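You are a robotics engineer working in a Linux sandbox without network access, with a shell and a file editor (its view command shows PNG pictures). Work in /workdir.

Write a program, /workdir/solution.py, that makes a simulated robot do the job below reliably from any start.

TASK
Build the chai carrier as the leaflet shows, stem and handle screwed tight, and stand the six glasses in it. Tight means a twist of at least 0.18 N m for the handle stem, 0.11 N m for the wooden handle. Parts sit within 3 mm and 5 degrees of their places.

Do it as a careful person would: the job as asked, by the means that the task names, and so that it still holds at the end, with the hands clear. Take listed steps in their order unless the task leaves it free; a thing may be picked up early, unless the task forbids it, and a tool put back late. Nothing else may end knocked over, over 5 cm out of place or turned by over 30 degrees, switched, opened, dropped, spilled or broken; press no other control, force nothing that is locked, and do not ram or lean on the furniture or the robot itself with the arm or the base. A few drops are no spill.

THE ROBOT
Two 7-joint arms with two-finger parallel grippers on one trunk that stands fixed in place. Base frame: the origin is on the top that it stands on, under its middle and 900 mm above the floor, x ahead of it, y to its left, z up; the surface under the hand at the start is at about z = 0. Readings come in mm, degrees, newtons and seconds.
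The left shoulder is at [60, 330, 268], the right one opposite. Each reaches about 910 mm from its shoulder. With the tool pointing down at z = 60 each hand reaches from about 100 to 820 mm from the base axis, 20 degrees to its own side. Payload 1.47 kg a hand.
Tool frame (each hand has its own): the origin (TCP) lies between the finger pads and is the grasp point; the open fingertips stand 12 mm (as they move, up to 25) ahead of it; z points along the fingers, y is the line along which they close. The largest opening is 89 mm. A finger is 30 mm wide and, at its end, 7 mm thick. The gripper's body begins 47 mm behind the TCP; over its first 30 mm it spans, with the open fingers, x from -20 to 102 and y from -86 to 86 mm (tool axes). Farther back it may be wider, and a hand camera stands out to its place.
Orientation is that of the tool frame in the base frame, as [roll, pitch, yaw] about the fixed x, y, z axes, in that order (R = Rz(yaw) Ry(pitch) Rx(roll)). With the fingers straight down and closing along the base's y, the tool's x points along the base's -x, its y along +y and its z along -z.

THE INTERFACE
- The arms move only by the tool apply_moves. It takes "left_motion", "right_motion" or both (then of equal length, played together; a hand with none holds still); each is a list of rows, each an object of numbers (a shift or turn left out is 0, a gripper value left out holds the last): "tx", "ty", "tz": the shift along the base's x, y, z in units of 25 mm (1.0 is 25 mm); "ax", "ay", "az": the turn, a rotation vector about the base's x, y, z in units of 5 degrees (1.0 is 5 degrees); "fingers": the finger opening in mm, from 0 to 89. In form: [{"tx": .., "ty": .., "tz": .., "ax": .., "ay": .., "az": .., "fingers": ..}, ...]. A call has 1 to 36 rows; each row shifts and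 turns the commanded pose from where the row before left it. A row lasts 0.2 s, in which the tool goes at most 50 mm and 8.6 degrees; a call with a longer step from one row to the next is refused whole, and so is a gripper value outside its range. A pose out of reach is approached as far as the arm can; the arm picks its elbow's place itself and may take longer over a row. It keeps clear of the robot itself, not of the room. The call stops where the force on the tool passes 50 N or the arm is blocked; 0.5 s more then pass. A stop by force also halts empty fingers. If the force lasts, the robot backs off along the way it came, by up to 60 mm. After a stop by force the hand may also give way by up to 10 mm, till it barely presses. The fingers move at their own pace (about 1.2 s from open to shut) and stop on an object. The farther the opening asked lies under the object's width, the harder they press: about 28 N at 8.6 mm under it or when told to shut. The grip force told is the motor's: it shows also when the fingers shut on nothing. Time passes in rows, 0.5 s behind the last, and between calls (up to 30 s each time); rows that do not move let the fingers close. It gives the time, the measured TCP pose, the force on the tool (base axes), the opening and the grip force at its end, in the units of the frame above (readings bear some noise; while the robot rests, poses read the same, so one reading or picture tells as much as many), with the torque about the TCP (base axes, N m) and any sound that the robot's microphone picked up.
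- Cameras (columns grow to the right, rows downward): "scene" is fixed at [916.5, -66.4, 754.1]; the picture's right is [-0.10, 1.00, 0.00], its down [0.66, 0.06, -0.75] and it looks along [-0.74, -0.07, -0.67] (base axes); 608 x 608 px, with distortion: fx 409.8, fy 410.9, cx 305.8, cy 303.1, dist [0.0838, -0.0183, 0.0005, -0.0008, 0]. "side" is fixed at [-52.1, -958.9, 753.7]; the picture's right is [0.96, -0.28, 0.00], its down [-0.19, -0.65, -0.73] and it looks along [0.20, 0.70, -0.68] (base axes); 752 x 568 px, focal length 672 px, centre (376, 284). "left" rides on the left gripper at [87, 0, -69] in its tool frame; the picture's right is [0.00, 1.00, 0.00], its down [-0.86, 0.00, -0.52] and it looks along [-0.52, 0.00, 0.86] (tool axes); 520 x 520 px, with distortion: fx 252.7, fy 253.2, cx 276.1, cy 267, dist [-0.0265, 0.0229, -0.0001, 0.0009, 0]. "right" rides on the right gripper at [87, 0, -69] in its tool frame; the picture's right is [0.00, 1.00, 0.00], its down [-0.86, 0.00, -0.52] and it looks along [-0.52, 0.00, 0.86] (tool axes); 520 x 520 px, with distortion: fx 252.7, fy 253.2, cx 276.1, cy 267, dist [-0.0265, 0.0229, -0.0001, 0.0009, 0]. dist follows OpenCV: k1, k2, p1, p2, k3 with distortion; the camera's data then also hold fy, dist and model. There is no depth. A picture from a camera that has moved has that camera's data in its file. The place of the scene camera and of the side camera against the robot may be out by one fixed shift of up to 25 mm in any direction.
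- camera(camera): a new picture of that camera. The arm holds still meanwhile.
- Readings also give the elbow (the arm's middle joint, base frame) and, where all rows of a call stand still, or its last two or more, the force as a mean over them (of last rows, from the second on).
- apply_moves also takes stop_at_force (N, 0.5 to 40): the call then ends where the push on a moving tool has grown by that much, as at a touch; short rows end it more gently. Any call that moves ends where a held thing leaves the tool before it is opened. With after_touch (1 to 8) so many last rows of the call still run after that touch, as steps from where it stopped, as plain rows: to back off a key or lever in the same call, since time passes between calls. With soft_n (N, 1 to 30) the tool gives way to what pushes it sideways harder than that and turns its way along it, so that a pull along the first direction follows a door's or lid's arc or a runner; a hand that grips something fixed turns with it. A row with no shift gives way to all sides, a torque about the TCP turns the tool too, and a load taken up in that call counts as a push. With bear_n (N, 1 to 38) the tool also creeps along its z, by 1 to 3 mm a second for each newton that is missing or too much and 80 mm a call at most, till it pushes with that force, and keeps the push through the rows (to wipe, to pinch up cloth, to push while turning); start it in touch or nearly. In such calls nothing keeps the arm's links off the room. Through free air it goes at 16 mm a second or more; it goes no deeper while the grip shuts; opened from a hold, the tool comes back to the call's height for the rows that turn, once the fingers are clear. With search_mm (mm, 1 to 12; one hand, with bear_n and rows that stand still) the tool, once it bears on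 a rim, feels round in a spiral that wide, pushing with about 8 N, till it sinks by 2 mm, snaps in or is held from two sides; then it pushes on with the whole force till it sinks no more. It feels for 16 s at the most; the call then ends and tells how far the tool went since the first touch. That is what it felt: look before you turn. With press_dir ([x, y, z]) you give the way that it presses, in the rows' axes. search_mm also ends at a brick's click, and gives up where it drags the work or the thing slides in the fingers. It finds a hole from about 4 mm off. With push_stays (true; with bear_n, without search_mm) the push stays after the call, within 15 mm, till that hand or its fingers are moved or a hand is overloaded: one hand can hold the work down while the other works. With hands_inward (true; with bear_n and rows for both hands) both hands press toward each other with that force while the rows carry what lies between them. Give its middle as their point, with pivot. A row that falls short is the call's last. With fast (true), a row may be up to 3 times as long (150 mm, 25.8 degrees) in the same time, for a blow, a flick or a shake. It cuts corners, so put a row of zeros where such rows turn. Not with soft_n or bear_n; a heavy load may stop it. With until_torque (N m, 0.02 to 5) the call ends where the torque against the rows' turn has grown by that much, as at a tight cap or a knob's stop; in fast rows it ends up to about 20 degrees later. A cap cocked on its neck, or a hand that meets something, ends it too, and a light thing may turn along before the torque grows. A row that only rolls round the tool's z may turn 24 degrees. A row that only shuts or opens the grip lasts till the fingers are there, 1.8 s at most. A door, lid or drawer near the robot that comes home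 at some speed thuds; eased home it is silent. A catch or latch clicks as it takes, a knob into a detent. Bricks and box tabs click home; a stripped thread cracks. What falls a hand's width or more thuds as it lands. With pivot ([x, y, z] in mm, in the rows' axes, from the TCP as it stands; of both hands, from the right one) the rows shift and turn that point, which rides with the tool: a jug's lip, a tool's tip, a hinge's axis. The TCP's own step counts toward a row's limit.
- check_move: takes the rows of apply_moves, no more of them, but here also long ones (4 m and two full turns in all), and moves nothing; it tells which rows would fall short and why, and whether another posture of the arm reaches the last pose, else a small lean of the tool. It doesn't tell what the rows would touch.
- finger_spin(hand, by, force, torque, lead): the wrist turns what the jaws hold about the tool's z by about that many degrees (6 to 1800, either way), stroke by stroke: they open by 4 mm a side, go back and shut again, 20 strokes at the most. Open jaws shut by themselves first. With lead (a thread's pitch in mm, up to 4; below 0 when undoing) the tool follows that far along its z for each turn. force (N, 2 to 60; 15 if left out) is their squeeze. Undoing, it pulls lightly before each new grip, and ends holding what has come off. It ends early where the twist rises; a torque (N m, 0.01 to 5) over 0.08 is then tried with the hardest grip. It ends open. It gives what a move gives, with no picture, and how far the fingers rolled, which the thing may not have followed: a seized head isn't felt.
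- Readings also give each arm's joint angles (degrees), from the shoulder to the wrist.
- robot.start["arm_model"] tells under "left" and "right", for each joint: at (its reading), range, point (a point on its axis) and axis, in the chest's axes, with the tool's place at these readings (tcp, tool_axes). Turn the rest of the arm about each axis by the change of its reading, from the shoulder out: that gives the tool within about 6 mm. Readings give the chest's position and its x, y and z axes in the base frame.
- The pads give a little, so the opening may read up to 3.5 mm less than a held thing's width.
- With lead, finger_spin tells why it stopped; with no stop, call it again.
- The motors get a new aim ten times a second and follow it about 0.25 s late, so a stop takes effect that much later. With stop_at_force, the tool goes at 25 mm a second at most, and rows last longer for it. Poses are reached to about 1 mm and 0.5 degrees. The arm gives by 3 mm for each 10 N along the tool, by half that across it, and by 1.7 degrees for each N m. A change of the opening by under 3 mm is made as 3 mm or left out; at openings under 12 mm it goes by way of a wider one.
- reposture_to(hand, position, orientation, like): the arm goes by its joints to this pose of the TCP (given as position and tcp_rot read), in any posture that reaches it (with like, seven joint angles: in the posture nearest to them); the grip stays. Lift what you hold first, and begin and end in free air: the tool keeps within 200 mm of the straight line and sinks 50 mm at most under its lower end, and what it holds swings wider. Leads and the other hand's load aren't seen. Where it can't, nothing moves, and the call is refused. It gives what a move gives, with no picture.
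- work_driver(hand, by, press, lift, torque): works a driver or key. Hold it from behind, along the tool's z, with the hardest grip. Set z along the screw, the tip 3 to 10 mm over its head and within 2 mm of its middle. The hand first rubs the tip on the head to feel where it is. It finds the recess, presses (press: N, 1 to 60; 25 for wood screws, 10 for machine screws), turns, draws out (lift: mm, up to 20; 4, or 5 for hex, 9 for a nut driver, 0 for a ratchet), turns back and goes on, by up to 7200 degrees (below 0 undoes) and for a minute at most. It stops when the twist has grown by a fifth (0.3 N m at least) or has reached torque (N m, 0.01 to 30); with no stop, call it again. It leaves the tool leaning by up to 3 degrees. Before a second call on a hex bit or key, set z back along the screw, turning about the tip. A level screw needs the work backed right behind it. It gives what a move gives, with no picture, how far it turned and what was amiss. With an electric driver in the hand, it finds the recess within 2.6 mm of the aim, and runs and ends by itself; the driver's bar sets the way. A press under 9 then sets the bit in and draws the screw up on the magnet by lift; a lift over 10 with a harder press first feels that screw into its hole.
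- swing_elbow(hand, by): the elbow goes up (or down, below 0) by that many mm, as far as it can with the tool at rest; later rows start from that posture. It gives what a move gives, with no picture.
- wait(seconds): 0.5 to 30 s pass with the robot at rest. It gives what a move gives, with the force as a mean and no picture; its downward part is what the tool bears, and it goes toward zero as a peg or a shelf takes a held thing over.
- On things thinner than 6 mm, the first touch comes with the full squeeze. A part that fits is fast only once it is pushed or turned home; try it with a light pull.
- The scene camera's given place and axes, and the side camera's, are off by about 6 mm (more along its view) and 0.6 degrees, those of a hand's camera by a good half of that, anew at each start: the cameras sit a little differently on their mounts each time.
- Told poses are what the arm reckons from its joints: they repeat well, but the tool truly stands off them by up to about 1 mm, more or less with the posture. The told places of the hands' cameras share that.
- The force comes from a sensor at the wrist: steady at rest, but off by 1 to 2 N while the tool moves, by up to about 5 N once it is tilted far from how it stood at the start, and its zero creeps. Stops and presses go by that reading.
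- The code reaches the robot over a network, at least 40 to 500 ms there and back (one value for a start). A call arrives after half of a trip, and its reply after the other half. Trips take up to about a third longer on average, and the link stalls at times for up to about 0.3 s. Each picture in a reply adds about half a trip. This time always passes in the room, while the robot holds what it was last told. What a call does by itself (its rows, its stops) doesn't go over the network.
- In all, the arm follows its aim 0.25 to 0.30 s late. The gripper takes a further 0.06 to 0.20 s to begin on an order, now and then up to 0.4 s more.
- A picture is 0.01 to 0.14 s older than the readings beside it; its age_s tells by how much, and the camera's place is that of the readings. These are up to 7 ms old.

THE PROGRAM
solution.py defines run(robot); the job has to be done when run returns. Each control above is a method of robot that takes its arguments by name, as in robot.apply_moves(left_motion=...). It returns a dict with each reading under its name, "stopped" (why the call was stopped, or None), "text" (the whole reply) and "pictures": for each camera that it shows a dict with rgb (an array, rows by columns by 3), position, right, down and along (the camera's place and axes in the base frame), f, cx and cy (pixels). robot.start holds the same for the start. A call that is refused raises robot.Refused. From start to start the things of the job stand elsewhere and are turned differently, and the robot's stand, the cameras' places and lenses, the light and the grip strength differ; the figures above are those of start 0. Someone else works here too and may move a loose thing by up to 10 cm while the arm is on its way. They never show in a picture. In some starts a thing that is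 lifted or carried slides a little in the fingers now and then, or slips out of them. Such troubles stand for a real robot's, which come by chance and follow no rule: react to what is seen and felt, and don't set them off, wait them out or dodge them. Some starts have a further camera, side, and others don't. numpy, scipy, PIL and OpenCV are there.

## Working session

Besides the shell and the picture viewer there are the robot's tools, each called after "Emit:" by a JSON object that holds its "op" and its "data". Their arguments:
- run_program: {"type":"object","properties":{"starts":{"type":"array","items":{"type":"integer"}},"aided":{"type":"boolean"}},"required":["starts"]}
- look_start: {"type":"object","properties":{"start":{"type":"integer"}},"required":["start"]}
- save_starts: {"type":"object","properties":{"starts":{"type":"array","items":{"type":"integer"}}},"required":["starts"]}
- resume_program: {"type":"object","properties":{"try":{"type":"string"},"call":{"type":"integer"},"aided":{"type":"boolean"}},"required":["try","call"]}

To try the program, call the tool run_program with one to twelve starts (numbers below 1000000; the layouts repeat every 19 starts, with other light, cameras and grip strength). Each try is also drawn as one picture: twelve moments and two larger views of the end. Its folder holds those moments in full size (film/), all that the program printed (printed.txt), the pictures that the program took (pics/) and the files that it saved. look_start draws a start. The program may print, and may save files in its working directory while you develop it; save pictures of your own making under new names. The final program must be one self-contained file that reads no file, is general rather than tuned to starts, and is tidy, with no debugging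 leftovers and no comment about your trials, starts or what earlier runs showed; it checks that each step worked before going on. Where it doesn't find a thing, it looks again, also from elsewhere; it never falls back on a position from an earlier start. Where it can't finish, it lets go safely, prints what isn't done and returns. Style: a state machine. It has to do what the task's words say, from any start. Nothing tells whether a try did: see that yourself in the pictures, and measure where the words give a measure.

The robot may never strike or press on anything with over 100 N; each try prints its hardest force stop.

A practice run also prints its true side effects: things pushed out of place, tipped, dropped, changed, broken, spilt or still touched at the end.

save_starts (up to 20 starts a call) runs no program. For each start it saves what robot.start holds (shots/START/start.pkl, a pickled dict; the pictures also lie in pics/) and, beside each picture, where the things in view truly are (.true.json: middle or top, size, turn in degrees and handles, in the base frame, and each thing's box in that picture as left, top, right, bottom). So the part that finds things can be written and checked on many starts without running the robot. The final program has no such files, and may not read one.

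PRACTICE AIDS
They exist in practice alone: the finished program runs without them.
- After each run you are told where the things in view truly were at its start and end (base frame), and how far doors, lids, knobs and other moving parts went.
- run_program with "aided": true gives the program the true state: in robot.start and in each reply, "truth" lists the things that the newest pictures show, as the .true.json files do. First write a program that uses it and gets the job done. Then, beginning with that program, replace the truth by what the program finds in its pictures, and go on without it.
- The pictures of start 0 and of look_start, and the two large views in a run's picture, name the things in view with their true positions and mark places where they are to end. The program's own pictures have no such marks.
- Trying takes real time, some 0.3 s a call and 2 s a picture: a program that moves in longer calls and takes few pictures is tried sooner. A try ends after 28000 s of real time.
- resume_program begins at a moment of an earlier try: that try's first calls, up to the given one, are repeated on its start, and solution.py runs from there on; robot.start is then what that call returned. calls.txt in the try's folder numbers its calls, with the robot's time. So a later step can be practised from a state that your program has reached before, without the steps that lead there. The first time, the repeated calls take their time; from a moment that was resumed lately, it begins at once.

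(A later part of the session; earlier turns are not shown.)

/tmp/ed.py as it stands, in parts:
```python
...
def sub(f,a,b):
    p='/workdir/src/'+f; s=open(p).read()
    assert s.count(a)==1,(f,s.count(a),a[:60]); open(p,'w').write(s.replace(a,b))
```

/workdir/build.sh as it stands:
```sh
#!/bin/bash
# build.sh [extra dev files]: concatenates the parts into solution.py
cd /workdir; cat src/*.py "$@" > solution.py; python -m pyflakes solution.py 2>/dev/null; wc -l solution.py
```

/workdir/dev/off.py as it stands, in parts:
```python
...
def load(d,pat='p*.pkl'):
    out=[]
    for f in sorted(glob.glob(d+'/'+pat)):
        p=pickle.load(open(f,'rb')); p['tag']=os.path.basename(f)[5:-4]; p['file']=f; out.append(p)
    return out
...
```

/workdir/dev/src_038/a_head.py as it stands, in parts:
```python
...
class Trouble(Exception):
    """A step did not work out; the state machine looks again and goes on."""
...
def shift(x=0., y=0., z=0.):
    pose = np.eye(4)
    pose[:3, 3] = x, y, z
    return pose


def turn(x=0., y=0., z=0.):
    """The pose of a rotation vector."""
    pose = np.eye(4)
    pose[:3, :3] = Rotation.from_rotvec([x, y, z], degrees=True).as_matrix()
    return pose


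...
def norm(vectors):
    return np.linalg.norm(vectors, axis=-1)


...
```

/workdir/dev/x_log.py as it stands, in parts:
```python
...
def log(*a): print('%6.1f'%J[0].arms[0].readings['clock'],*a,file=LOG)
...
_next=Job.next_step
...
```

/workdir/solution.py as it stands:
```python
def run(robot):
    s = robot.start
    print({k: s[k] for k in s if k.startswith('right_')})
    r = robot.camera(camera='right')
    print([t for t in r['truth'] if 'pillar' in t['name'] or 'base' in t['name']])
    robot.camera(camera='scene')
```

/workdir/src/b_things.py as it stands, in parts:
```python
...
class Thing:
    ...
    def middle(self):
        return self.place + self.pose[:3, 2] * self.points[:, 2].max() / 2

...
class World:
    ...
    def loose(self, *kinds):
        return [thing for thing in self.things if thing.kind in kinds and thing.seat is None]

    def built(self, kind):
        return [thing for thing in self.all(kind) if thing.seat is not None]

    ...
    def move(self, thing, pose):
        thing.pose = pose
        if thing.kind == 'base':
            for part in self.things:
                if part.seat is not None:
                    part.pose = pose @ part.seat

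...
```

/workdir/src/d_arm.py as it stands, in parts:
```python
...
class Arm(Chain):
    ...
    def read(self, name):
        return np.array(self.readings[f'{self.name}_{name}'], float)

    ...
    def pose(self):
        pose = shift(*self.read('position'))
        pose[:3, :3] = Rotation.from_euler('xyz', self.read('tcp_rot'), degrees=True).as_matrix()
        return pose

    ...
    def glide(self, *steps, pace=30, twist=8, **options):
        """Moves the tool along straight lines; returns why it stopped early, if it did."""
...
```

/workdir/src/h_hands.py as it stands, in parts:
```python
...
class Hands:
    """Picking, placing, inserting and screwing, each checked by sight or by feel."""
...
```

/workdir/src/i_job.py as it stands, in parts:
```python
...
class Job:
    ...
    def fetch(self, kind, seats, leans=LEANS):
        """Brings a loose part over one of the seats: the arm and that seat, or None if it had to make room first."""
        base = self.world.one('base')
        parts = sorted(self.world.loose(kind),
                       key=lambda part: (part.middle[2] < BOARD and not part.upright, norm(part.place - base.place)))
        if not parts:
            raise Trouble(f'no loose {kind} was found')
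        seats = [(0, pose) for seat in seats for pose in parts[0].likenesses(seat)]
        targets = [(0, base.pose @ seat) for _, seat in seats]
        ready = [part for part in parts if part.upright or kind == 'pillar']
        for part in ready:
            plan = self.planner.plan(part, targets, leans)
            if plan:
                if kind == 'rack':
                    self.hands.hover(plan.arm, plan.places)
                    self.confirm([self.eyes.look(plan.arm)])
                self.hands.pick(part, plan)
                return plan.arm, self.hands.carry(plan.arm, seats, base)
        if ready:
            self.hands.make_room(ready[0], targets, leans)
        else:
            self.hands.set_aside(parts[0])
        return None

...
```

```bash
cd /workdir; python - <<'E'
exec(open('/tmp/ed.py').read())
sub('i_job.py', '''        parts = sorted(self.world.loose(kind),
                       key=lambda part: (part.middle[2] < BOARD and not part.upright, norm(part.place - base.place)))
''', '''        # The nearest part first, but those that lie flat on the table last.
        parts = sorted(self.world.loose(kind), key=lambda part: (part.middle[2] < BOARD, norm(part.place - base.place)))
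''')
E
sed -n 40,70p dev/off.py; cat dev/x_drop.py dev/x_fall.py | cut -c1-170; wc -l dev/sv.py; head -30 dev/sv.py | cut -c1-200
```

```text
def stubs(w,s=0):
    r=Stub(); r.start=pickle.load(open(f'/workdir/shots/{s}/start.pkl','rb')); rd=dict(r.start)
    arms=[Arm(r,n,rd,w) for n in('right','left')]; arms[0].other,arms[1].other=arms[1],arms[0]
    for a in arms: rd[a.name+'_joint angles']=a.PARK
    return arms,Planner(w,arms)
# ---- fault injection: lets things fall early in their lift
_pick=Hands.pick; DROPS={}
def _p(s,thing,plan):
    a=plan.arm
    if not DROPS:
        rng=DROPS['rng']=np.random.default_rng(int(abs(a.robot.start['left_position'][0]*977+a.robot.start['left_position'][1]*131+a.robot.start['right_position'][0]*53))
        DROPS.update(glass=sorted(rng.choice(6,2,replace=False)),handle=[0]*(rng.random()<.6),stem=[0]*(rng.random()<.4),rack=[0]*(rng.random()<.3),pillar=[],n={})
    rng=DROPS['rng']; k=thing.kind; n=DROPS['n'].get(k,0)
    if thing.upright: DROPS['n'][k]=n+1
    if not thing.upright or n not in DROPS[k]: return _pick(s,thing,plan)
    s.grasp(thing,plan); thing.seat=None; clear=a.berth(thing)@a.aim; h=rng.uniform(35,70)
    a.move(shift(z=3)@a.aim,shift(z=4)@clear,shift(z=20)@clear,pace=6); a.move(shift(z=h-20)@a.aim)
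    v=turn(z=rng.uniform(0,360))[:3,0]*{'glass':20,'handle':12,'stem':8,'rack':4,'pillar':6}[k]; p=a.aim[:3,3]; before=a.aim
    a.glide(shift(*p)@turn(*v)@shift(*-p)@a.aim); log('DROP',desc(thing),'h %.0f'%h); a.load=None; a.glide(a.grip.opening); a.glide(shift(z=60)@before)
    raise Trouble('injected drop')
Hands.pick=_p
Job.MOST_TROUBLES=8
def _n(s):
    if s.arms[0].readings['clock']>2400: s.troubles+=['dev time limit']*19
    return _next(s)
Job.next_step=_n
_fp=Eyes.find_parts
def _f(s,views):
    r=_fp(s,views); T={}
    for f in range(N[0]-len(views),N[0]):
        try:
            for t in pickle.load(open(f'p{f:03d}_sweep.pkl','rb'))['truth'] or []:
                if t['name'] in KINDS: T[t['name'],tuple(t['centre'])]=t
        except OSError: pass
    for t in T.values():
        k=KINDS[t['name']]; m=[x for x in s.world.all(k)]; d=min([norm(x.middle-t['centre']) for x in m]+[999])
        if d>4.5 or 4<t['tilt']<83 or t['tilt']>93 or k in('handle','rack') and t['tilt']>3: log('  ODD',k,t['centre'],'yaw',t['yaw'],'tilt',t['tilt'],'miss %.0f'%d,'pic'
    return r
Eyes.find_parts=_f
# ---- experiment: where do dropped things end?
def run(robot):
    j=J[0]=Job(robot); w=j.world; j.survey(); rng=np.random.default_rng(int(abs(j.arms[0].readings['left_position'][0]*977+robot.start['left_position'][1]*131)))
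    done=[]
    for kind in 'handle glass glass glass glass rack'.split():
        try:
            ts=[t for t in w.loose(kind) if t not in done]; rng.shuffle(ts)
            for t in ts:
                plan=j.planner.plan(t,[(0,p) for p in t.likenesses(t.pose)])
                if plan: break
            if not plan: continue
            a=plan.arm; j.hands.grasp(t,plan); done.append(t); h=rng.uniform(25,100)
            a.move(shift(z=20)@a.aim,pace=6); a.move(shift(z=h-20)@a.aim); a.load=None; a.move(a.grip.opening); a.move(a.raised(260)); robot.wait(seconds=2)
            j.eyes.look(a); tt=true_of(kind,t.middle)
            log('FALL',kind,'h %.0f'%h,'from',t.middle,'to',tt and (np.array(tt['centre']),tt['yaw'],tt['tilt']))
            if tt and kind=='glass' and tt['tilt']>60: t.pose=lying(kind,tt['centre'],tt['yaw'])
        except Trouble as e:
            log('failed',kind,e)
            for a in j.arms:
                a.load=None
                if a.aim[2,3]<200: a.glide(min(a.opening+10,89),a.raised(240))
    try: j.survey()
    except Trouble: pass
    log('END')
47 dev/sv.py
# replays the surveys of logged runs: sv.py 'GLOB' PART/OF ; prints problems and the margins between true and false sightings
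exec(open('/workdir/dev/off.py').read())
if os.environ.get('SUB'):
    a,b=os.environ['SUB'].split('=>'); src=open('/workdir/src/g_eyes.py').read(); assert a in src; exec(src.replace(a,b))
_fit=fit; OLD=lambda d:os.path.basename(d)<'032'; part,of=map(int,sys.argv[2].split('/')); G={}; B={}; E={}; n=0
for d in sorted(glob.glob('/workdir/runs/'+sys.argv[1]))[part::of]:
    fs=sorted(glob.glob(d+'/p*.pkl')); groups=[]; cur=[]
    if not fs or 'sweep' not in fs[0]: continue
    for f in fs:
        if 'sweep' in f or 'circle' in f:
            cur.append(f)
            if len(cur)==(6 if groups else 12): groups.append(cur); cur=[]
        else: cur=[]
    seen=set()
    for g in groups:
        ps=[pickle.load(open(f,'rb')) for f in g]; arms={n:FakeArm(n) for n in('right','left')}
        if not any(p['truth'] for p in ps) or (len(g)>6 and sum('circle' in f for f in g)!=6): break
        arms['right'].trunk=[Thing('mast',shift())]+[Thing('column',shift(60,s*330)) for s in(-1,1)]
        last=ps[-1]
        for p in ps: arms[p['arm']].mount=p['mount']
        w=World()
        for k,pose,seat in last['world']:
            t=Thing(k,pose); t.seat=seat; t.tight=True
            if k=='handle' and OLD(d): t.pose=pose@turn(z=90)
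            w.things.append(t)
        if not w.all('base') or w.built('handle'): continue
        vs=[mkview(p,arms) for p in ps]; e=Eyes(None,w,list(arms.values())); t0=time.time()
        T={(KINDS[t['name']],tuple(t['centre'])):t for p in ps for t in p['truth'] or [] if t['name'] in KINDS}
        key=tuple(sorted(T))
        if key in seen: continue
```

```bash
cd /workdir; export OMP_NUM_THREADS=1 OPENBLAS_NUM_THREADS=1; sed -n 30,47p dev/sv.py | cut -c1-260; (timeout 550 python dev/sv.py '03[569]_*' 0/2 > /tmp/sv0.txt 2>&1 &  timeout 550 python dev/sv.py '03[569]_*' 1/2 > /tmp/sv1.txt 2>&1; wait); cut -c1-200 /tmp/sv0.txt /tmp/sv1.txt | tail -40
```

```text
        if key in seen: continue
        seen.add(key); n+=1
        if len(g)>6:
            try: e.calibrate(arms['left'],vs); e.calibrate(arms['right'],vs)
            except Trouble as t: print(d[-12:],t); break
        e.find_carrier(vs); S=[]
        def fit(*a,**k): s=_fit(*a,**k); S.append((Thing(a[0].kind,s.pose),s,k or len(a)>3)); return s
        ok=e.find_parts(vs); fit=_fit; out=[]
        miss=lambda t:min([norm(t.middle-u['centre']) for (k,_),u in T.items() if k==t.kind]+[999])
        for t in w.things:
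            if t.kind in COUNTS and t.seat is None and miss(t)<999:
                if miss(t)>5: out.append('%s%s miss %.0f'%(t.kind,t.middle.round(),miss(t)))
                else: E.setdefault(t.kind,[]).append(miss(t)); G.setdefault(t.kind,[]).append(max([s.score for u,s,_ in S if u.kind==t.kind and norm(u.middle-t.middle)<.01]+[0]))
        for t,s,other in S:
            if not other and t.kind in COUNTS and s.seen>.6 and 8<miss(t)<999 and not collides(t,[u for u in w.things if u.kind==t.kind]): B.setdefault(t.kind,[]).append(s.score)
        if out or not ok: print(d[-12:],g[0][-14:-10],ok,out,flush=True)
print(n,'surveys')
for k in G: print(k,'err %.1f/%.1f'%(np.mean(E[k]),max(E[k])),'good',np.percentile(G[k],[0,5,50]).round(2).tolist(),'bad',np.sort(B.get(k,[0]))[-3:].round(2).tolist())
25 surveys
base err 0.8/1.6 good [0.0, 0.0, 0.0] bad [0]
rack err 1.2/2.5 good [0.59, 0.62, 0.66] bad [0.33, 0.35, 0.35]
handle err 1.4/3.2 good [0.62, 0.66, 0.75] bad [0.24, 0.25, 0.26]
stem err 1.0/2.0 good [0.48, 0.59, 0.66] bad [0.34, 0.35, 0.37]
pillar err 1.2/2.6 good [0.55, 0.58, 0.66] bad [0.34, 0.35, 0.35]
glass err 1.1/2.5 good [0.23, 0.34, 0.43] bad [0.12, 0.13, 0.15]
25 surveys
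base err 0.8/2.3 good [0.0, 0.0, 0.0] bad [0]
rack err 1.1/2.1 good [0.58, 0.6, 0.65] bad [0.35, 0.35, 0.35]
handle err 1.6/3.6 good [0.61, 0.63, 0.72] bad [0.31, 0.33, 0.34]
stem err 1.0/2.1 good [0.51, 0.57, 0.65] bad [0.34, 0.35, 0.36]
pillar err 1.1/2.4 good [0.52, 0.54, 0.68] bad [0.34, 0.34, 0.35]
glass err 1.2/2.7 good [0.31, 0.38, 0.44] bad [0.11, 0.11, 0.13]
```

```bash
cd /workdir; cat > dev/x_onbase.py <<'E'
# ---- fault injection: lets pillars fall onto the base
exec(open('/workdir/dev/x_drop.py').read().split('_fp=')[0]) if 0 else None
_carry=Hands.carry; ST={'n':0}
def _cy(s,arm,targets,onto=None):
    r=_carry(s,arm,targets,onto)
    if 'rng' not in ST:
        R=arm.robot.start; ST['rng']=np.random.default_rng(int(abs(R['left_position'][0]*977+R['left_position'][1]*131+R['right_position'][0]*53))); ST['at']=ST['rng'].choice(5,2,replace=False)
    rng=ST['rng']
    if onto and arm.load.kind=='pillar':
        ST['n']+=1
        if ST['n']-1 in ST['at']:
            corner=r[:3,3]; p=onto.pose@shift(*(corner*(rng.uniform(.25,.8),rng.uniform(.1,.7),0)+(0,0,16+rng.uniform(8,30))))
            now=arm.aim@arm.hold; before=arm.aim; d=p[:3,3]-now[:3,3]
            arm.move(shift(d[0],d[1],0)@before,shift(*d)@before); v=turn(z=rng.uniform(0,360))[:3,0]*10; c=arm.aim[:3,3]
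            arm.glide(shift(*c)@turn(*v)@shift(*-c)@arm.aim); log('DROP pillar over',p[:3,3]); arm.load=None; arm.glide(44); arm.glide(shift(d[0],d[1],0)@before)
            raise Trouble('injected drop')
    return r
Hands.carry=_cy
def _n(s):
    if s.arms[0].readings['clock']>1300 or s.world.built('rack'): return None
    return _next(s)
Job.next_step=_n
E
sed -i '2d' dev/x_onbase.py; sed -n '/^_fp=/,$p' dev/x_drop.py > dev/x_odd.py; ./build.sh dev/x_log.py dev/x_odd.py dev/x_onbase.py; cat dev/tr.sh
```

```text
1813 solution.py
#!/bin/bash
# tr.sh RUN: the events of each start
for d in $(ls -d /workdir/runs/$1_* | sort -V); do echo "== $(basename $d)"; grep "RESULT\|TROUBLE\|NEWCOMER\|EVENT\|END\|ORACLE\|SLID\|PECKS\|MISSED\|screwed\|set_aside\|roll_out\|DROP\|retake\|ODD\|slide_base\|put_back\|parts False" $d/log.txt | cut -c1-${2:-150}; echo "   refusals: $(grep -c REFUSED $d/log.txt)"; done
```

Emit:
{"op": "run_program", "data": {"starts": [230,231,232,233,234,235,236,237,238,239], "aided": true}}

```text
start 230: the program ran to its end; ended at 693 s after 413 calls; force stops 0; side effects: none; picture: runs/041_start230/film.png
truly, at the start (base frame, mm): carrier base middle [224.0, -250.0, 39.0], turned -90.0 degrees; glass rack middle [133.0, -550.0, 23.0], turned -99.0 degrees; brass pillar middle [379.0, -430.0, 36.0], turned 90.0 degrees; brass pillar middle [379.0, -470.0, 36.0], turned 90.0 degrees; brass pillar middle [379.0, -510.0, 36.0], turned 90.0 degrees; brass pillar middle [379.0, -550.0, 36.0], turned 90.0 degrees; chai glass middle [362.0, -279.0, 43.0], turned 113.0 degrees; chai glass middle [288.0, -67.0, 43.0], turned -70.0 degrees; chai glass middle [48.0, -233.0, 43.0], turned 19.0 degrees; chai glass middle [359.0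, 25.0, 43.0], turned 133.0 degrees; chai glass middle [366.0, 123.0, 43.0], turned -93.0 degrees; chai glass middle [215.0, 155.0, 43.0], turned 175.0 degrees; handle stem middle [149.0, 40.0, 13.0], turned -113.0 degrees; wooden handle middle [379.0, -602.0, 32.0], turned 0.0 degrees; leaflet middle [540.0, -106.0, 133.0], turned -82.0 degrees; watering can middle [600.0, -470.0, 105.0], turned 160.0 degrees
truly, at the end (base frame, mm): carrier base middle [309.0, -238.0, 39.0], turned -90.0 degrees; glass rack middle [133.0, -550.0, 23.0], turned -99.0 degrees; brass pillar middle [381.0, -356.0, 36.0], turned 27.0 degrees; brass pillar middle [129.0, -328.0, 7.0], turned 5.0 degrees; brass pillar middle [381.0, -120.0, 36.0], turned 119.0 degrees; brass pillar middle [236.0, -121.0, 36.0], turned -123.0 degrees; chai glass middle [260.0, 60.0, 43.0], turned -133.0 degrees; chai glass middle [288.0, -67.0, 43.0], turned -70.0 degrees; chai glass middle [48.0, -233.0, 43.0], turned 19.0 degrees; chai glass middle [359.0, 25.0, 43.0], turned 133.0 degrees; chai glass middle [366.0, 123.0, 43.0], turned -93.0 degrees; chai glass middle [215.0, 155.0, 43.0], turned 175.0 degrees; handle stem middle [125.0, -90.0, 45.0], turned -29.0 degrees; wooden handle middle [379.0, -602.0, 32.0], turned 0.0 degrees; leaflet middle [540.0, -106.0, 133.0], turned -82.0 degrees; spray bottle trigger middle [717.0, -144.0, 225.0], turned to -0.0 degrees (shut 0.0, open 20.0)
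truly, parts that move: spray bottle trigger turns from 0 (shut) to 20 (open) degrees: -0 at the start, -0 to -0 on the way, -0 at the end
Not done: pillar (1), rack (1), stem (1), glass (6), handle (1), tightening the stem, tightening the handle
Last troubles: no finger reaches the pillar; no finger reaches the pillar; no finger reaches the pillar
troubles 10

start 231: the program ran to its end; ended at 517 s after 316 calls; force stops 0; side effects: none; picture: runs/041_start231/film.png
truly, at the start (base frame, mm): carrier base middle [274.0, 0.0, 39.0], turned -90.0 degrees; glass rack middle [257.0, -343.0, 23.0], turned -103.0 degrees; brass pillar middle [429.0, -180.0, 36.0], turned 90.0 degrees; brass pillar middle [429.0, -220.0, 36.0], turned 90.0 degrees; brass pillar middle [429.0, -260.0, 36.0], turned 90.0 degrees; brass pillar middle [429.0, -300.0, 36.0], turned 90.0 degrees; chai glass middle [109.0, 136.0, 43.0], turned 46.0 degrees; chai glass middle [359.0, 395.0, 43.0], turned 49.0 degrees; chai glass middle [93.0, 28.0, 43.0], turned 76.0 degrees; chai glass middle [375.0, 275.0, 43.0], turned 59.0 degrees; chai glass middle [413.0, 126.0, 43.0], turned -18.0 degrees; chai glass middle [231.0, 224.0, 43.0], turned 129.0 degrees; handle stem middle [115.0, -67.0, 13.0], turned -134.0 degrees; wooden handle middle [429.0, -352.0, 32.0], turned 0.0 degrees; watering can middle [650.0, -220.0, 105.0], turned 160.0 degrees; parts board middle [429.0, -270.0, 12.0], turned -90.0 degrees
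truly, at the end (base frame, mm): carrier base middle [274.0, 1.0, 39.0], turned -90.0 degrees; glass rack middle [274.0, 2.0, 59.0], turned -90.0 degrees; brass pillar middle [346.0, -116.0, 36.0], turned 102.0 degrees; brass pillar middle [202.0, -116.0, 36.0], turned 79.0 degrees; brass pillar middle [201.0, 119.0, 36.0], turned 87.0 degrees; brass pillar middle [345.0, 119.0, 36.0], turned 130.0 degrees; chai glass middle [109.0, 136.0, 43.0], turned 46.0 degrees; chai glass middle [359.0, 395.0, 43.0], turned 49.0 degrees; chai glass middle [93.0, 28.0, 43.0], turned 76.0 degrees; chai glass middle [375.0, 275.0, 43.0], turned 59.0 degrees; chai glass middle [413.0, 126.0, 43.0], turned -18.0 degrees; chai glass middle [231.0, 224.0, 43.0], turned 129.0 degrees; handle stem middle [124.0, -104.0, 45.0], turned -8.0 degrees; wooden handle middle [428.0, -352.0, 32.0], turned 0.0 degrees; leaflet middle [596.0, 152.0, 133.0], turned -85.0 degrees; parts board middle [428.0, -270.0, 12.0], turned -90.0 degrees
truly, parts that move: spray bottle trigger turns from 0 (shut) to 20 (open) degrees: -0 at the start, -0 to -0 on the way, -0 at the end
troubles 2

start 232: the program ran to its end; ended at 580 s after 370 calls; force stops 0; side effects: none; picture: runs/041_start232/film.png
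truly, at the start (base frame, mm): carrier base middle [200.0, -84.0, 39.0], turned 89.0 degrees; glass rack middle [246.0, -407.0, 23.0], turned -92.0 degrees; brass pillar middle [429.0, -280.0, 36.0], turned 90.0 degrees; brass pillar middle [429.0, -320.0, 36.0], turned 90.0 degrees; brass pillar middle [429.0, -360.0, 36.0], turned 90.0 degrees; brass pillar middle [429.0, -400.0, 36.0], turned 90.0 degrees; chai glass middle [150.0, 235.0, 43.0], turned -39.0 degrees; chai glass middle [194.0, 102.0, 43.0], turned 174.0 degrees; chai glass middle [289.0, 99.0, 43.0], turned -74.0 degrees; chai glass middle [408.0, -1.0, 43.0], turned 105.0 degrees; chai glass middle [422.0, 258.0, 43.0], turned 98.0 degrees; chai glass middle [248.0, 209.0, 43.0], turned 36.0 degrees; handle stem middle [393.0, -100.0, 13.0], turned 68.0 degrees; wooden handle middle [429.0, -452.0, 32.0], turned 0.0 degrees; watering can middle [650.0, -320.0, 105.0], turned 160.0 degrees; leaflet middle [604.0, 50.0, 133.0], turned -89.0 degrees
truly, at the end (base frame, mm): carrier base middle [200.0, -84.0, 39.0], turned 89.0 degrees; glass rack middle [200.0, -84.0, 59.0], turned 89.0 degrees; brass pillar middle [269.0, -203.0, 36.0], turned -165.0 degrees; brass pillar middle [275.0, 33.0, 36.0], turned -87.0 degrees; brass pillar middle [131.0, 36.0, 36.0], turned -148.0 degrees; brass pillar middle [126.0, -200.0, 36.0], turned -84.0 degrees; chai glass middle [150.0, 235.0, 43.0], turned -39.0 degrees; chai glass middle [194.0, 102.0, 43.0], turned 174.0 degrees; chai glass middle [289.0, 99.0, 43.0], turned -74.0 degrees; chai glass middle [408.0, -1.0, 43.0], turned 105.0 degrees; chai glass middle [422.0, 258.0, 43.0], turned 98.0 degrees; chai glass middle [248.0, 209.0, 43.0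], turned 36.0 degrees; handle stem middle [380.0, -122.0, 45.0], turned 126.0 degrees; wooden handle middle [428.0, -451.0, 32.0], turned 1.0 degrees; leaflet middle [604.0, 50.0, 133.0], turned -89.0 degrees; plate rest middle [245.0, -406.0, 10.0], turned -92.0 degrees
truly, parts that move: spray bottle trigger turns from 0 (shut) to 20 (open) degrees: -0 at the start, -0 to -0 on the way, -0 at the end
troubles 3

start 233: the program ran to its end; ended at 962 s after 579 calls; force stops 0; side effects: none; picture: runs/041_start233/film.png
truly, at the start (base frame, mm): carrier base middle [221.0, -56.0, 39.0], turned -7.0 degrees; glass rack middle [244.0, -347.0, 23.0], turned -69.0 degrees; brass pillar middle [429.0, -180.0, 36.0], turned 90.0 degrees; brass pillar middle [429.0, -220.0, 36.0], turned 90.0 degrees; brass pillar middle [429.0, -260.0, 36.0], turned 90.0 degrees; brass pillar middle [429.0, -300.0, 36.0], turned 90.0 degrees; chai glass middle [190.0, 123.0, 43.0], turned -155.0 degrees; chai glass middle [234.0, 437.0, 43.0], turned 175.0 degrees; chai glass middle [83.0, 170.0, 43.0], turned 114.0 degrees; chai glass middle [356.0, 220.0, 43.0], turned -152.0 degrees; chai glass middle [395.0, 304.0, 43.0], turned 179.0 degrees; chai glass middle [288.0, 317.0, 43.0], turned 150.0 degrees; handle stem middle [242.0, 226.0, 13.0], turned -167.0 degrees; wooden handle middle [429.0, -352.0, 32.0], turned 0.0 degrees; leaflet middle [593.0, 149.0, 133.0], turned -97.0 degrees; flask cup middle [810.0, 350.0, 241.0], turned 90.0 degrees
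truly, at the end (base frame, mm): carrier base middle [219.0, -55.0, 39.0], turned -7.0 degrees; glass rack middle [244.0, -347.0, 23.0], turned -69.0 degrees; brass pillar middle [328.0, -140.0, 36.0], turned 102.0 degrees; brass pillar middle [345.0, 3.0, 36.0], turned 113.0 degrees; brass pillar middle [110.0, 30.0, 36.0], turned 38.0 degrees; brass pillar middle [146.0, -83.0, 46.0], turned 100.0 degrees; chai glass middle [190.0, 123.0, 43.0], turned -155.0 degrees; chai glass middle [234.0, 437.0, 43.0], turned 175.0 degrees; chai glass middle [83.0, 170.0, 43.0], turned 114.0 degrees; chai glass middle [356.0, 220.0, 43.0], turned -152.0 degrees; chai glass middle [395.0, 304.0, 43.0], turned 179.0 degrees; chai glass middle [288.0, 317.0, 43.0], turned 150.0 degrees; handle stem middle [304.0, 121.0, 45.0], turned -53.0 degrees; wooden handle middle [429.0, -352.0, 32.0], turned 0.0 degrees; plate rest middle [244.0, -347.0, 10.0], turned -69.0 degrees
truly, parts that move: spray bottle trigger turns from 0 (shut) to 20 (open) degrees: -0 at the start, -0 to -0 on the way, -0 at the end
Not done: pillar (1), rack (1), stem (1), glass (6), handle (1), tightening the stem, tightening the handle
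Last troubles: no loose pillar was found; no loose pillar was found; no loose pillar was found
troubles 10

start 234: the program ran to its end; ended at 1259 s after 612 calls; force stops 0; side effects: none; picture: runs/041_start234/film.png
truly, at the start (base frame, mm): carrier base middle [264.0, -110.0, 39.0], turned -92.0 degrees; glass rack middle [239.0, -436.0, 23.0], turned -107.0 degrees; brass pillar middle [427.0, -281.0, 36.0], turned 89.0 degrees; brass pillar middle [426.0, -321.0, 36.0], turned 89.0 degrees; brass pillar middle [426.0, -361.0, 36.0], turned 89.0 degrees; brass pillar middle [425.0, -401.0, 36.0], turned 89.0 degrees; chai glass middle [131.0, 163.0, 43.0], turned -2.0 degrees; chai glass middle [308.0, 261.0, 43.0], turned 82.0 degrees; chai glass middle [416.0, 57.0, 43.0], turned -105.0 degrees; chai glass middle [334.0, 124.0, 43.0], turned 3.0 degrees; chai glass middle [121.0, 59.0, 43.0], turned -168.0 degrees; chai glass middle [416.0, 244.0, 43.0], turned 175.0 degrees; handle stem middle [423.0, 322.0, 13.0], turned 24.0 degrees; wooden handle middle [424.0, -453.0, 32.0], turned -1.0 degrees; leaflet middle [607.0, 44.0, 133.0], turned -89.0 degrees; watering can middle [650.0, -320.0, 105.0], turned 160.0 degrees
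truly, at the end (base frame, mm): carrier base middle [263.0, -110.0, 39.0], turned -93.0 degrees; glass rack middle [239.0, -436.0, 23.0], turned -107.0 degrees; brass pillar middle [329.0, -231.0, 36.0], turned 170.0 degrees; brass pillar middle [340.0, 5.0, 36.0], turned -165.0 degrees; brass pillar middle [186.0, -224.0, 36.0], turned -7.0 degrees; brass pillar middle [237.0, -73.0, 46.0], turned -135.0 degrees; chai glass middle [131.0, 163.0, 43.0], turned -2.0 degrees; chai glass middle [308.0, 261.0, 43.0], turned 82.0 degrees; chai glass middle [416.0, 57.0, 43.0], turned -105.0 degrees; chai glass middle [334.0, 124.0, 43.0], turned 3.0 degrees; chai glass middle [121.0, 59.0, 43.0], turned -168.0 degrees; chai glass middle [416.0, 244.0, 43.0], turned 175.0 degrees; handle stem middle [214.0, 106.0, 45.0], turned -37.0 degrees; wooden handle middle [423.0, -453.0, 32.0], turned 0.0 degrees
truly, parts that move: spray bottle trigger turns from 0 (shut) to 20 (open) degrees: -0 at the start, -0 to -0 on the way, -0 at the end
Not done: pillar (1), rack (1), stem (1), glass (6), handle (1), tightening the stem, tightening the handle
Last troubles: no loose pillar was found; no loose pillar was found; no loose pillar was found
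troubles 10

start 235: the program ran to its end; ended at 543 s after 339 calls; force stops 0; side effects: none; picture: runs/041_start235/film.png
truly, at the start (base frame, mm): carrier base middle [304.0, -204.0, 39.0], turned -90.0 degrees; glass rack middle [253.0, -496.0, 23.0], turned -89.0 degrees; brass pillar middle [429.0, -380.0, 36.0], turned 90.0 degrees; brass pillar middle [429.0, -420.0, 36.0], turned 90.0 degrees; brass pillar middle [429.0, -460.0, 36.0], turned 90.0 degrees; brass pillar middle [429.0, -500.0, 36.0], turned 90.0 degrees; chai glass middle [376.0, 26.0, 43.0], turned 98.0 degrees; chai glass middle [116.0, -120.0, 43.0], turned -78.0 degrees; chai glass middle [126.0, -10.0, 43.0], turned 55.0 degrees; chai glass middle [249.0, 269.0, 43.0], turned 177.0 degrees; chai glass middle [332.0, 161.0, 43.0], turned -165.0 degrees; chai glass middle [257.0, 49.0, 43.0], turned 62.0 degrees; handle stem middle [21.0, -158.0, 13.0], turned 122.0 degrees; wooden handle middle [429.0, -552.0, 32.0], turned 0.0 degrees; leaflet middle [579.0, -73.0, 133.0], turned -82.0 degrees; watering can middle [650.0, -420.0, 105.0], turned 160.0 degrees
truly, at the end (base frame, mm): carrier base middle [303.0, -204.0, 39.0], turned -90.0 degrees; glass rack middle [303.0, -204.0, 59.0], turned 90.0 degrees; brass pillar middle [374.0, -322.0, 36.0], turned -5.0 degrees; brass pillar middle [232.0, -86.0, 36.0], turned -155.0 degrees; brass pillar middle [375.0, -87.0, 36.0], turned -150.0 degrees; brass pillar middle [231.0, -322.0, 36.0], turned 177.0 degrees; chai glass middle [376.0, 26.0, 43.0], turned 98.0 degrees; chai glass middle [116.0, -120.0, 43.0], turned -78.0 degrees; chai glass middle [126.0, -10.0, 43.0], turned 55.0 degrees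; chai glass middle [249.0, 269.0, 43.0], turned 177.0 degrees; chai glass middle [332.0, 161.0, 43.0], turned -165.0 degrees; chai glass middle [257.0, 49.0, 43.0], turned 62.0 degrees; handle stem middle [169.0, 120.0, 45.0], turned 5.0 degrees; wooden handle middle [429.0, -552.0, 32.0], turned 1.0 degrees; leaflet middle [579.0, -73.0, 133.0], turned -82.0 degrees; parts board middle [428.0, -470.0, 12.0], turned -89.0 degrees
truly, parts that move: spray bottle trigger turns from 0 (shut) to 20 (open) degrees: -0 at the start, -0 to -0 on the way, -0 at the end
troubles 2

start 236: the program ran to its end; ended at 897 s after 508 calls; force stops 0; side effects: cc pillar0 is still touched; picture: runs/041_start236/film.png
truly, at the start (base frame, mm): carrier base middle [262.0, -197.0, 39.0], turned -91.0 degrees; glass rack middle [225.0, -536.0, 23.0], turned -110.0 degrees; brass pillar middle [429.0, -380.0, 36.0], turned 90.0 degrees; brass pillar middle [429.0, -420.0, 36.0], turned 90.0 degrees; brass pillar middle [429.0, -460.0, 36.0], turned 90.0 degrees; brass pillar middle [429.0, -500.0, 36.0], turned 90.0 degrees; chai glass middle [175.0, 13.0, 43.0], turned -138.0 degrees; chai glass middle [304.0, 78.0, 43.0], turned -4.0 degrees; chai glass middle [422.0, -223.0, 43.0], turned -162.0 degrees; chai glass middle [349.0, -11.0, 43.0], turned 175.0 degrees; chai glass middle [414.0, 116.0, 43.0], turned 106.0 degrees; chai glass middle [366.0, 257.0, 43.0], turned 54.0 degrees; handle stem middle [206.0, 193.0, 13.0], turned -179.0 degrees; wooden handle middle [429.0, -552.0, 32.0], turned 0.0 degrees; leaflet middle [594.0, -58.0, 133.0], turned -92.0 degrees; spray bottle trigger middle [767.0, -94.0, 225.0], turned to -0.0 degrees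 (shut 0.0, open 20.0)
truly, at the end (base frame, mm): carrier base middle [244.0, -143.0, 39.0], turned -81.0 degrees; glass rack middle [225.0, -536.0, 23.0], turned -110.0 degrees; brass pillar middle [367.0, 372.0, 225.0], turned -180.0 degrees; brass pillar middle [334.0, -248.0, 36.0], turned 111.0 degrees; brass pillar middle [154.0, -38.0, 36.0], turned 29.0 degrees; brass pillar middle [296.0, -15.0, 36.0], turned -138.0 degrees; chai glass middle [175.0, 13.0, 43.0], turned -138.0 degrees; chai glass middle [304.0, 78.0, 43.0], turned -4.0 degrees; chai glass middle [422.0, -223.0, 43.0], turned -162.0 degrees; chai glass middle [349.0, -11.0, 43.0], turned 175.0 degrees; chai glass middle [414.0, 116.0, 43.0], turned 106.0 degrees; chai glass middle [366.0, 257.0, 43.0], turned 54.0 degrees; handle stem middle [215.0, 149.0, 45.0], turned 86.0 degrees; wooden handle middle [427.0, -551.0, 32.0], turned 0.0 degrees; plate rest middle [225.0, -536.0, 10.0], turned -110.0 degrees
truly, parts that move: spray bottle trigger turns from 0 (shut) to 20 (open) degrees: -0 at the start, -0 to -0 on the way, -0 at the end
Not done: pillar (1), rack (1), stem (1), glass (6), handle (1), tightening the stem, tightening the handle
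Last troubles: the fingers have no proper grip on the pillar; the fingers have no proper grip on the pillar; the fingers have no proper grip on the pillar
troubles 10

start 237: the program ran to its end; ended at 463 s after 285 calls; force stops 0; side effects: none; picture: runs/041_start237/film.png
truly, at the start (base frame, mm): carrier base middle [258.0, -251.0, 39.0], turned 179.0 degrees; glass rack middle [221.0, -543.0, 23.0], turned -100.0 degrees; brass pillar middle [429.0, -380.0, 36.0], turned 90.0 degrees; brass pillar middle [429.0, -420.0, 36.0], turned 90.0 degrees; brass pillar middle [429.0, -460.0, 36.0], turned 90.0 degrees; brass pillar middle [429.0, -500.0, 36.0], turned 90.0 degrees; chai glass middle [132.0, 160.0, 43.0], turned 144.0 degrees; chai glass middle [306.0, -88.0, 43.0], turned -178.0 degrees; chai glass middle [389.0, 22.0, 43.0], turned 69.0 degrees; chai glass middle [254.0, 70.0, 43.0], turned 167.0 degrees; chai glass middle [406.0, 234.0, 43.0], turned 172.0 degrees; chai glass middle [108.0, -1.0, 43.0], turned 133.0 degrees; handle stem middle [213.0, -114.0, 13.0], turned -14.0 degrees; wooden handle middle [429.0, -552.0, 32.0], turned 0.0 degrees; leaflet middle [578.0, -67.0, 133.0], turned -94.0 degrees; spray bottle trigger middle [767.0, -94.0, 225.0], turned to -0.0 degrees (shut 0.0, open 20.0)
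truly, at the end (base frame, mm): carrier base middle [294.0, -252.0, 39.0], turned -160.0 degrees; glass rack middle [295.0, -252.0, 59.0], turned 20.0 degrees; brass pillar middle [380.0, -144.0, 36.0], turned 112.0 degrees; brass pillar middle [208.0, -360.0, 36.0], turned -63.0 degrees; brass pillar middle [430.0, -279.0, 36.0], turned 36.0 degrees; brass pillar middle [159.0, -225.0, 36.0], turned -130.0 degrees; chai glass middle [132.0, 160.0, 43.0], turned 144.0 degrees; chai glass middle [306.0, -88.0, 43.0], turned -178.0 degrees; chai glass middle [389.0, 22.0, 43.0], turned 69.0 degrees; chai glass middle [254.0, 70.0, 43.0], turned 167.0 degrees; chai glass middle [406.0, 234.0, 43.0], turned 172.0 degrees; chai glass middle [108.0, -1.0, 43.0], turned 133.0 degrees; handle stem middle [244.0, 180.0, 45.0], turned 53.0 degrees; wooden handle middle [429.0, -552.0, 32.0], turned 0.0 degrees; parts board middle [429.0, -470.0, 12.0], turned -90.0 degrees; plate rest middle [222.0, -544.0, 10.0], turned -100.0 degrees
truly, parts that move: spray bottle trigger turns from 0 (shut) to 20 (open) degrees: -0 at the start, -0 to -0 on the way, -0 at the end
troubles 2

start 238: the program ran to its end; ended at 397 s after 252 calls; force stops 0; side effects: none; picture: runs/041_start238/film.png
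truly, at the start (base frame, mm): carrier base middle [245.0, -251.0, 39.0], turned -89.0 degrees; glass rack middle [153.0, -533.0, 23.0], turned -87.0 degrees; brass pillar middle [379.0, -430.0, 36.0], turned 90.0 degrees; brass pillar middle [379.0, -470.0, 36.0], turned 90.0 degrees; brass pillar middle [379.0, -510.0, 36.0], turned 90.0 degrees; brass pillar middle [379.0, -550.0, 36.0], turned 90.0 degrees; chai glass middle [232.0, 11.0, 43.0], turned -42.0 degrees; chai glass middle [317.0, 198.0, 43.0], turned 148.0 degrees; chai glass middle [335.0, -55.0, 43.0], turned 69.0 degrees; chai glass middle [327.0, 75.0, 43.0], turned 12.0 degrees; chai glass middle [16.0, -144.0, 43.0], turned 111.0 degrees; chai glass middle [108.0, 115.0, 43.0], turned -52.0 degrees; handle stem middle [174.0, 214.0, 13.0], turned -34.0 degrees; wooden handle middle [379.0, -602.0, 32.0], turned 0.0 degrees; leaflet middle [544.0, -36.0, 133.0], turned -87.0 degrees; watering can middle [600.0, -470.0, 105.0], turned 160.0 degrees
truly, at the end (base frame, mm): carrier base middle [305.0, -238.0, 39.0], turned -99.0 degrees; glass rack middle [153.0, -533.0, 23.0], turned -87.0 degrees; brass pillar middle [358.0, -365.0, 36.0], turned 99.0 degrees; brass pillar middle [251.0, -110.0, 36.0], turned -157.0 degrees; brass pillar middle [331.0, 404.0, 7.0], turned -167.0 degrees; brass pillar middle [379.0, -550.0, 36.0], turned 90.0 degrees; chai glass middle [232.0, 11.0, 43.0], turned -42.0 degrees; chai glass middle [317.0, 198.0, 43.0], turned 148.0 degrees; chai glass middle [335.0, -55.0, 43.0], turned 69.0 degrees; chai glass middle [327.0, 75.0, 43.0], turned 12.0 degrees; chai glass middle [16.0, -144.0, 43.0], turned 111.0 degrees; chai glass middle [108.0, 115.0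, 43.0], turned -52.0 degrees; handle stem middle [140.0, -59.0, 45.0], turned -34.0 degrees; wooden handle middle [379.0, -602.0, 32.0], turned 0.0 degrees
truly, parts that move: spray bottle trigger turns from 0 (shut) to 20 (open) degrees: -0 at the start, -0 to -0 on the way, -0 at the end
Not done: pillar (2), rack (1), stem (1), glass (6), handle (1), tightening the stem, tightening the handle
Last troubles: the right hand cannot get there; the right hand cannot get there; the right hand cannot get there
troubles 10

start 239: the program ran to its end; ended at 597 s after 366 calls; force stops 0; side effects: none; picture: runs/041_start239/film.png
truly, at the start (base frame, mm): carrier base middle [262.0, -207.0, 39.0], turned -89.0 degrees; glass rack middle [236.0, -521.0, 23.0], turned -90.0 degrees; brass pillar middle [429.0, -380.0, 36.0], turned 90.0 degrees; brass pillar middle [429.0, -420.0, 36.0], turned 90.0 degrees; brass pillar middle [429.0, -460.0, 36.0], turned 90.0 degrees; brass pillar middle [429.0, -500.0, 36.0], turned 90.0 degrees; chai glass middle [100.0, 39.0, 43.0], turned 76.0 degrees; chai glass middle [404.0, -88.0, 43.0], turned -4.0 degrees; chai glass middle [279.0, 63.0, 43.0], turned 40.0 degrees; chai glass middle [414.0, 196.0, 43.0], turned -113.0 degrees; chai glass middle [381.0, 89.0, 43.0], turned 178.0 degrees; chai glass middle [248.0, 211.0, 43.0], turned 69.0 degrees; handle stem middle [122.0, 129.0, 13.0], turned -174.0 degrees; wooden handle middle [429.0, -552.0, 32.0], turned 0.0 degrees; leaflet middle [602.0, -66.0, 133.0], turned -88.0 degrees; watering can middle [650.0, -420.0, 105.0], turned 160.0 degrees
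truly, at the end (base frame, mm): carrier base middle [285.0, -195.0, 39.0], turned -89.0 degrees; glass rack middle [286.0, -195.0, 59.0], turned 91.0 degrees; brass pillar middle [361.0, -311.0, 36.0], turned 85.0 degrees; brass pillar middle [211.0, -79.0, 36.0], turned 148.0 degrees; brass pillar middle [355.0, -75.0, 36.0], turned 135.0 degrees; brass pillar middle [216.0, -315.0, 36.0], turned -146.0 degrees; chai glass middle [100.0, 39.0, 43.0], turned 76.0 degrees; chai glass middle [404.0, -87.0, 43.0], turned -3.0 degrees; chai glass middle [279.0, 63.0, 43.0], turned 40.0 degrees; chai glass middle [414.0, 196.0, 43.0], turned -113.0 degrees; chai glass middle [381.0, 89.0, 43.0], turned 178.0 degrees; chai glass middle [248.0, 211.0, 43.0], turned 69.0 degrees; handle stem middle [109.0, -90.0, 45.0], turned 7.0 degrees; wooden handle middle [429.0, -552.0, 32.0], turned 0.0 degrees; leaflet middle [602.0, -66.0, 133.0], turned -88.0 degrees; parts board middle [429.0, -470.0, 12.0], turned -90.0 degrees
troubles 4
```

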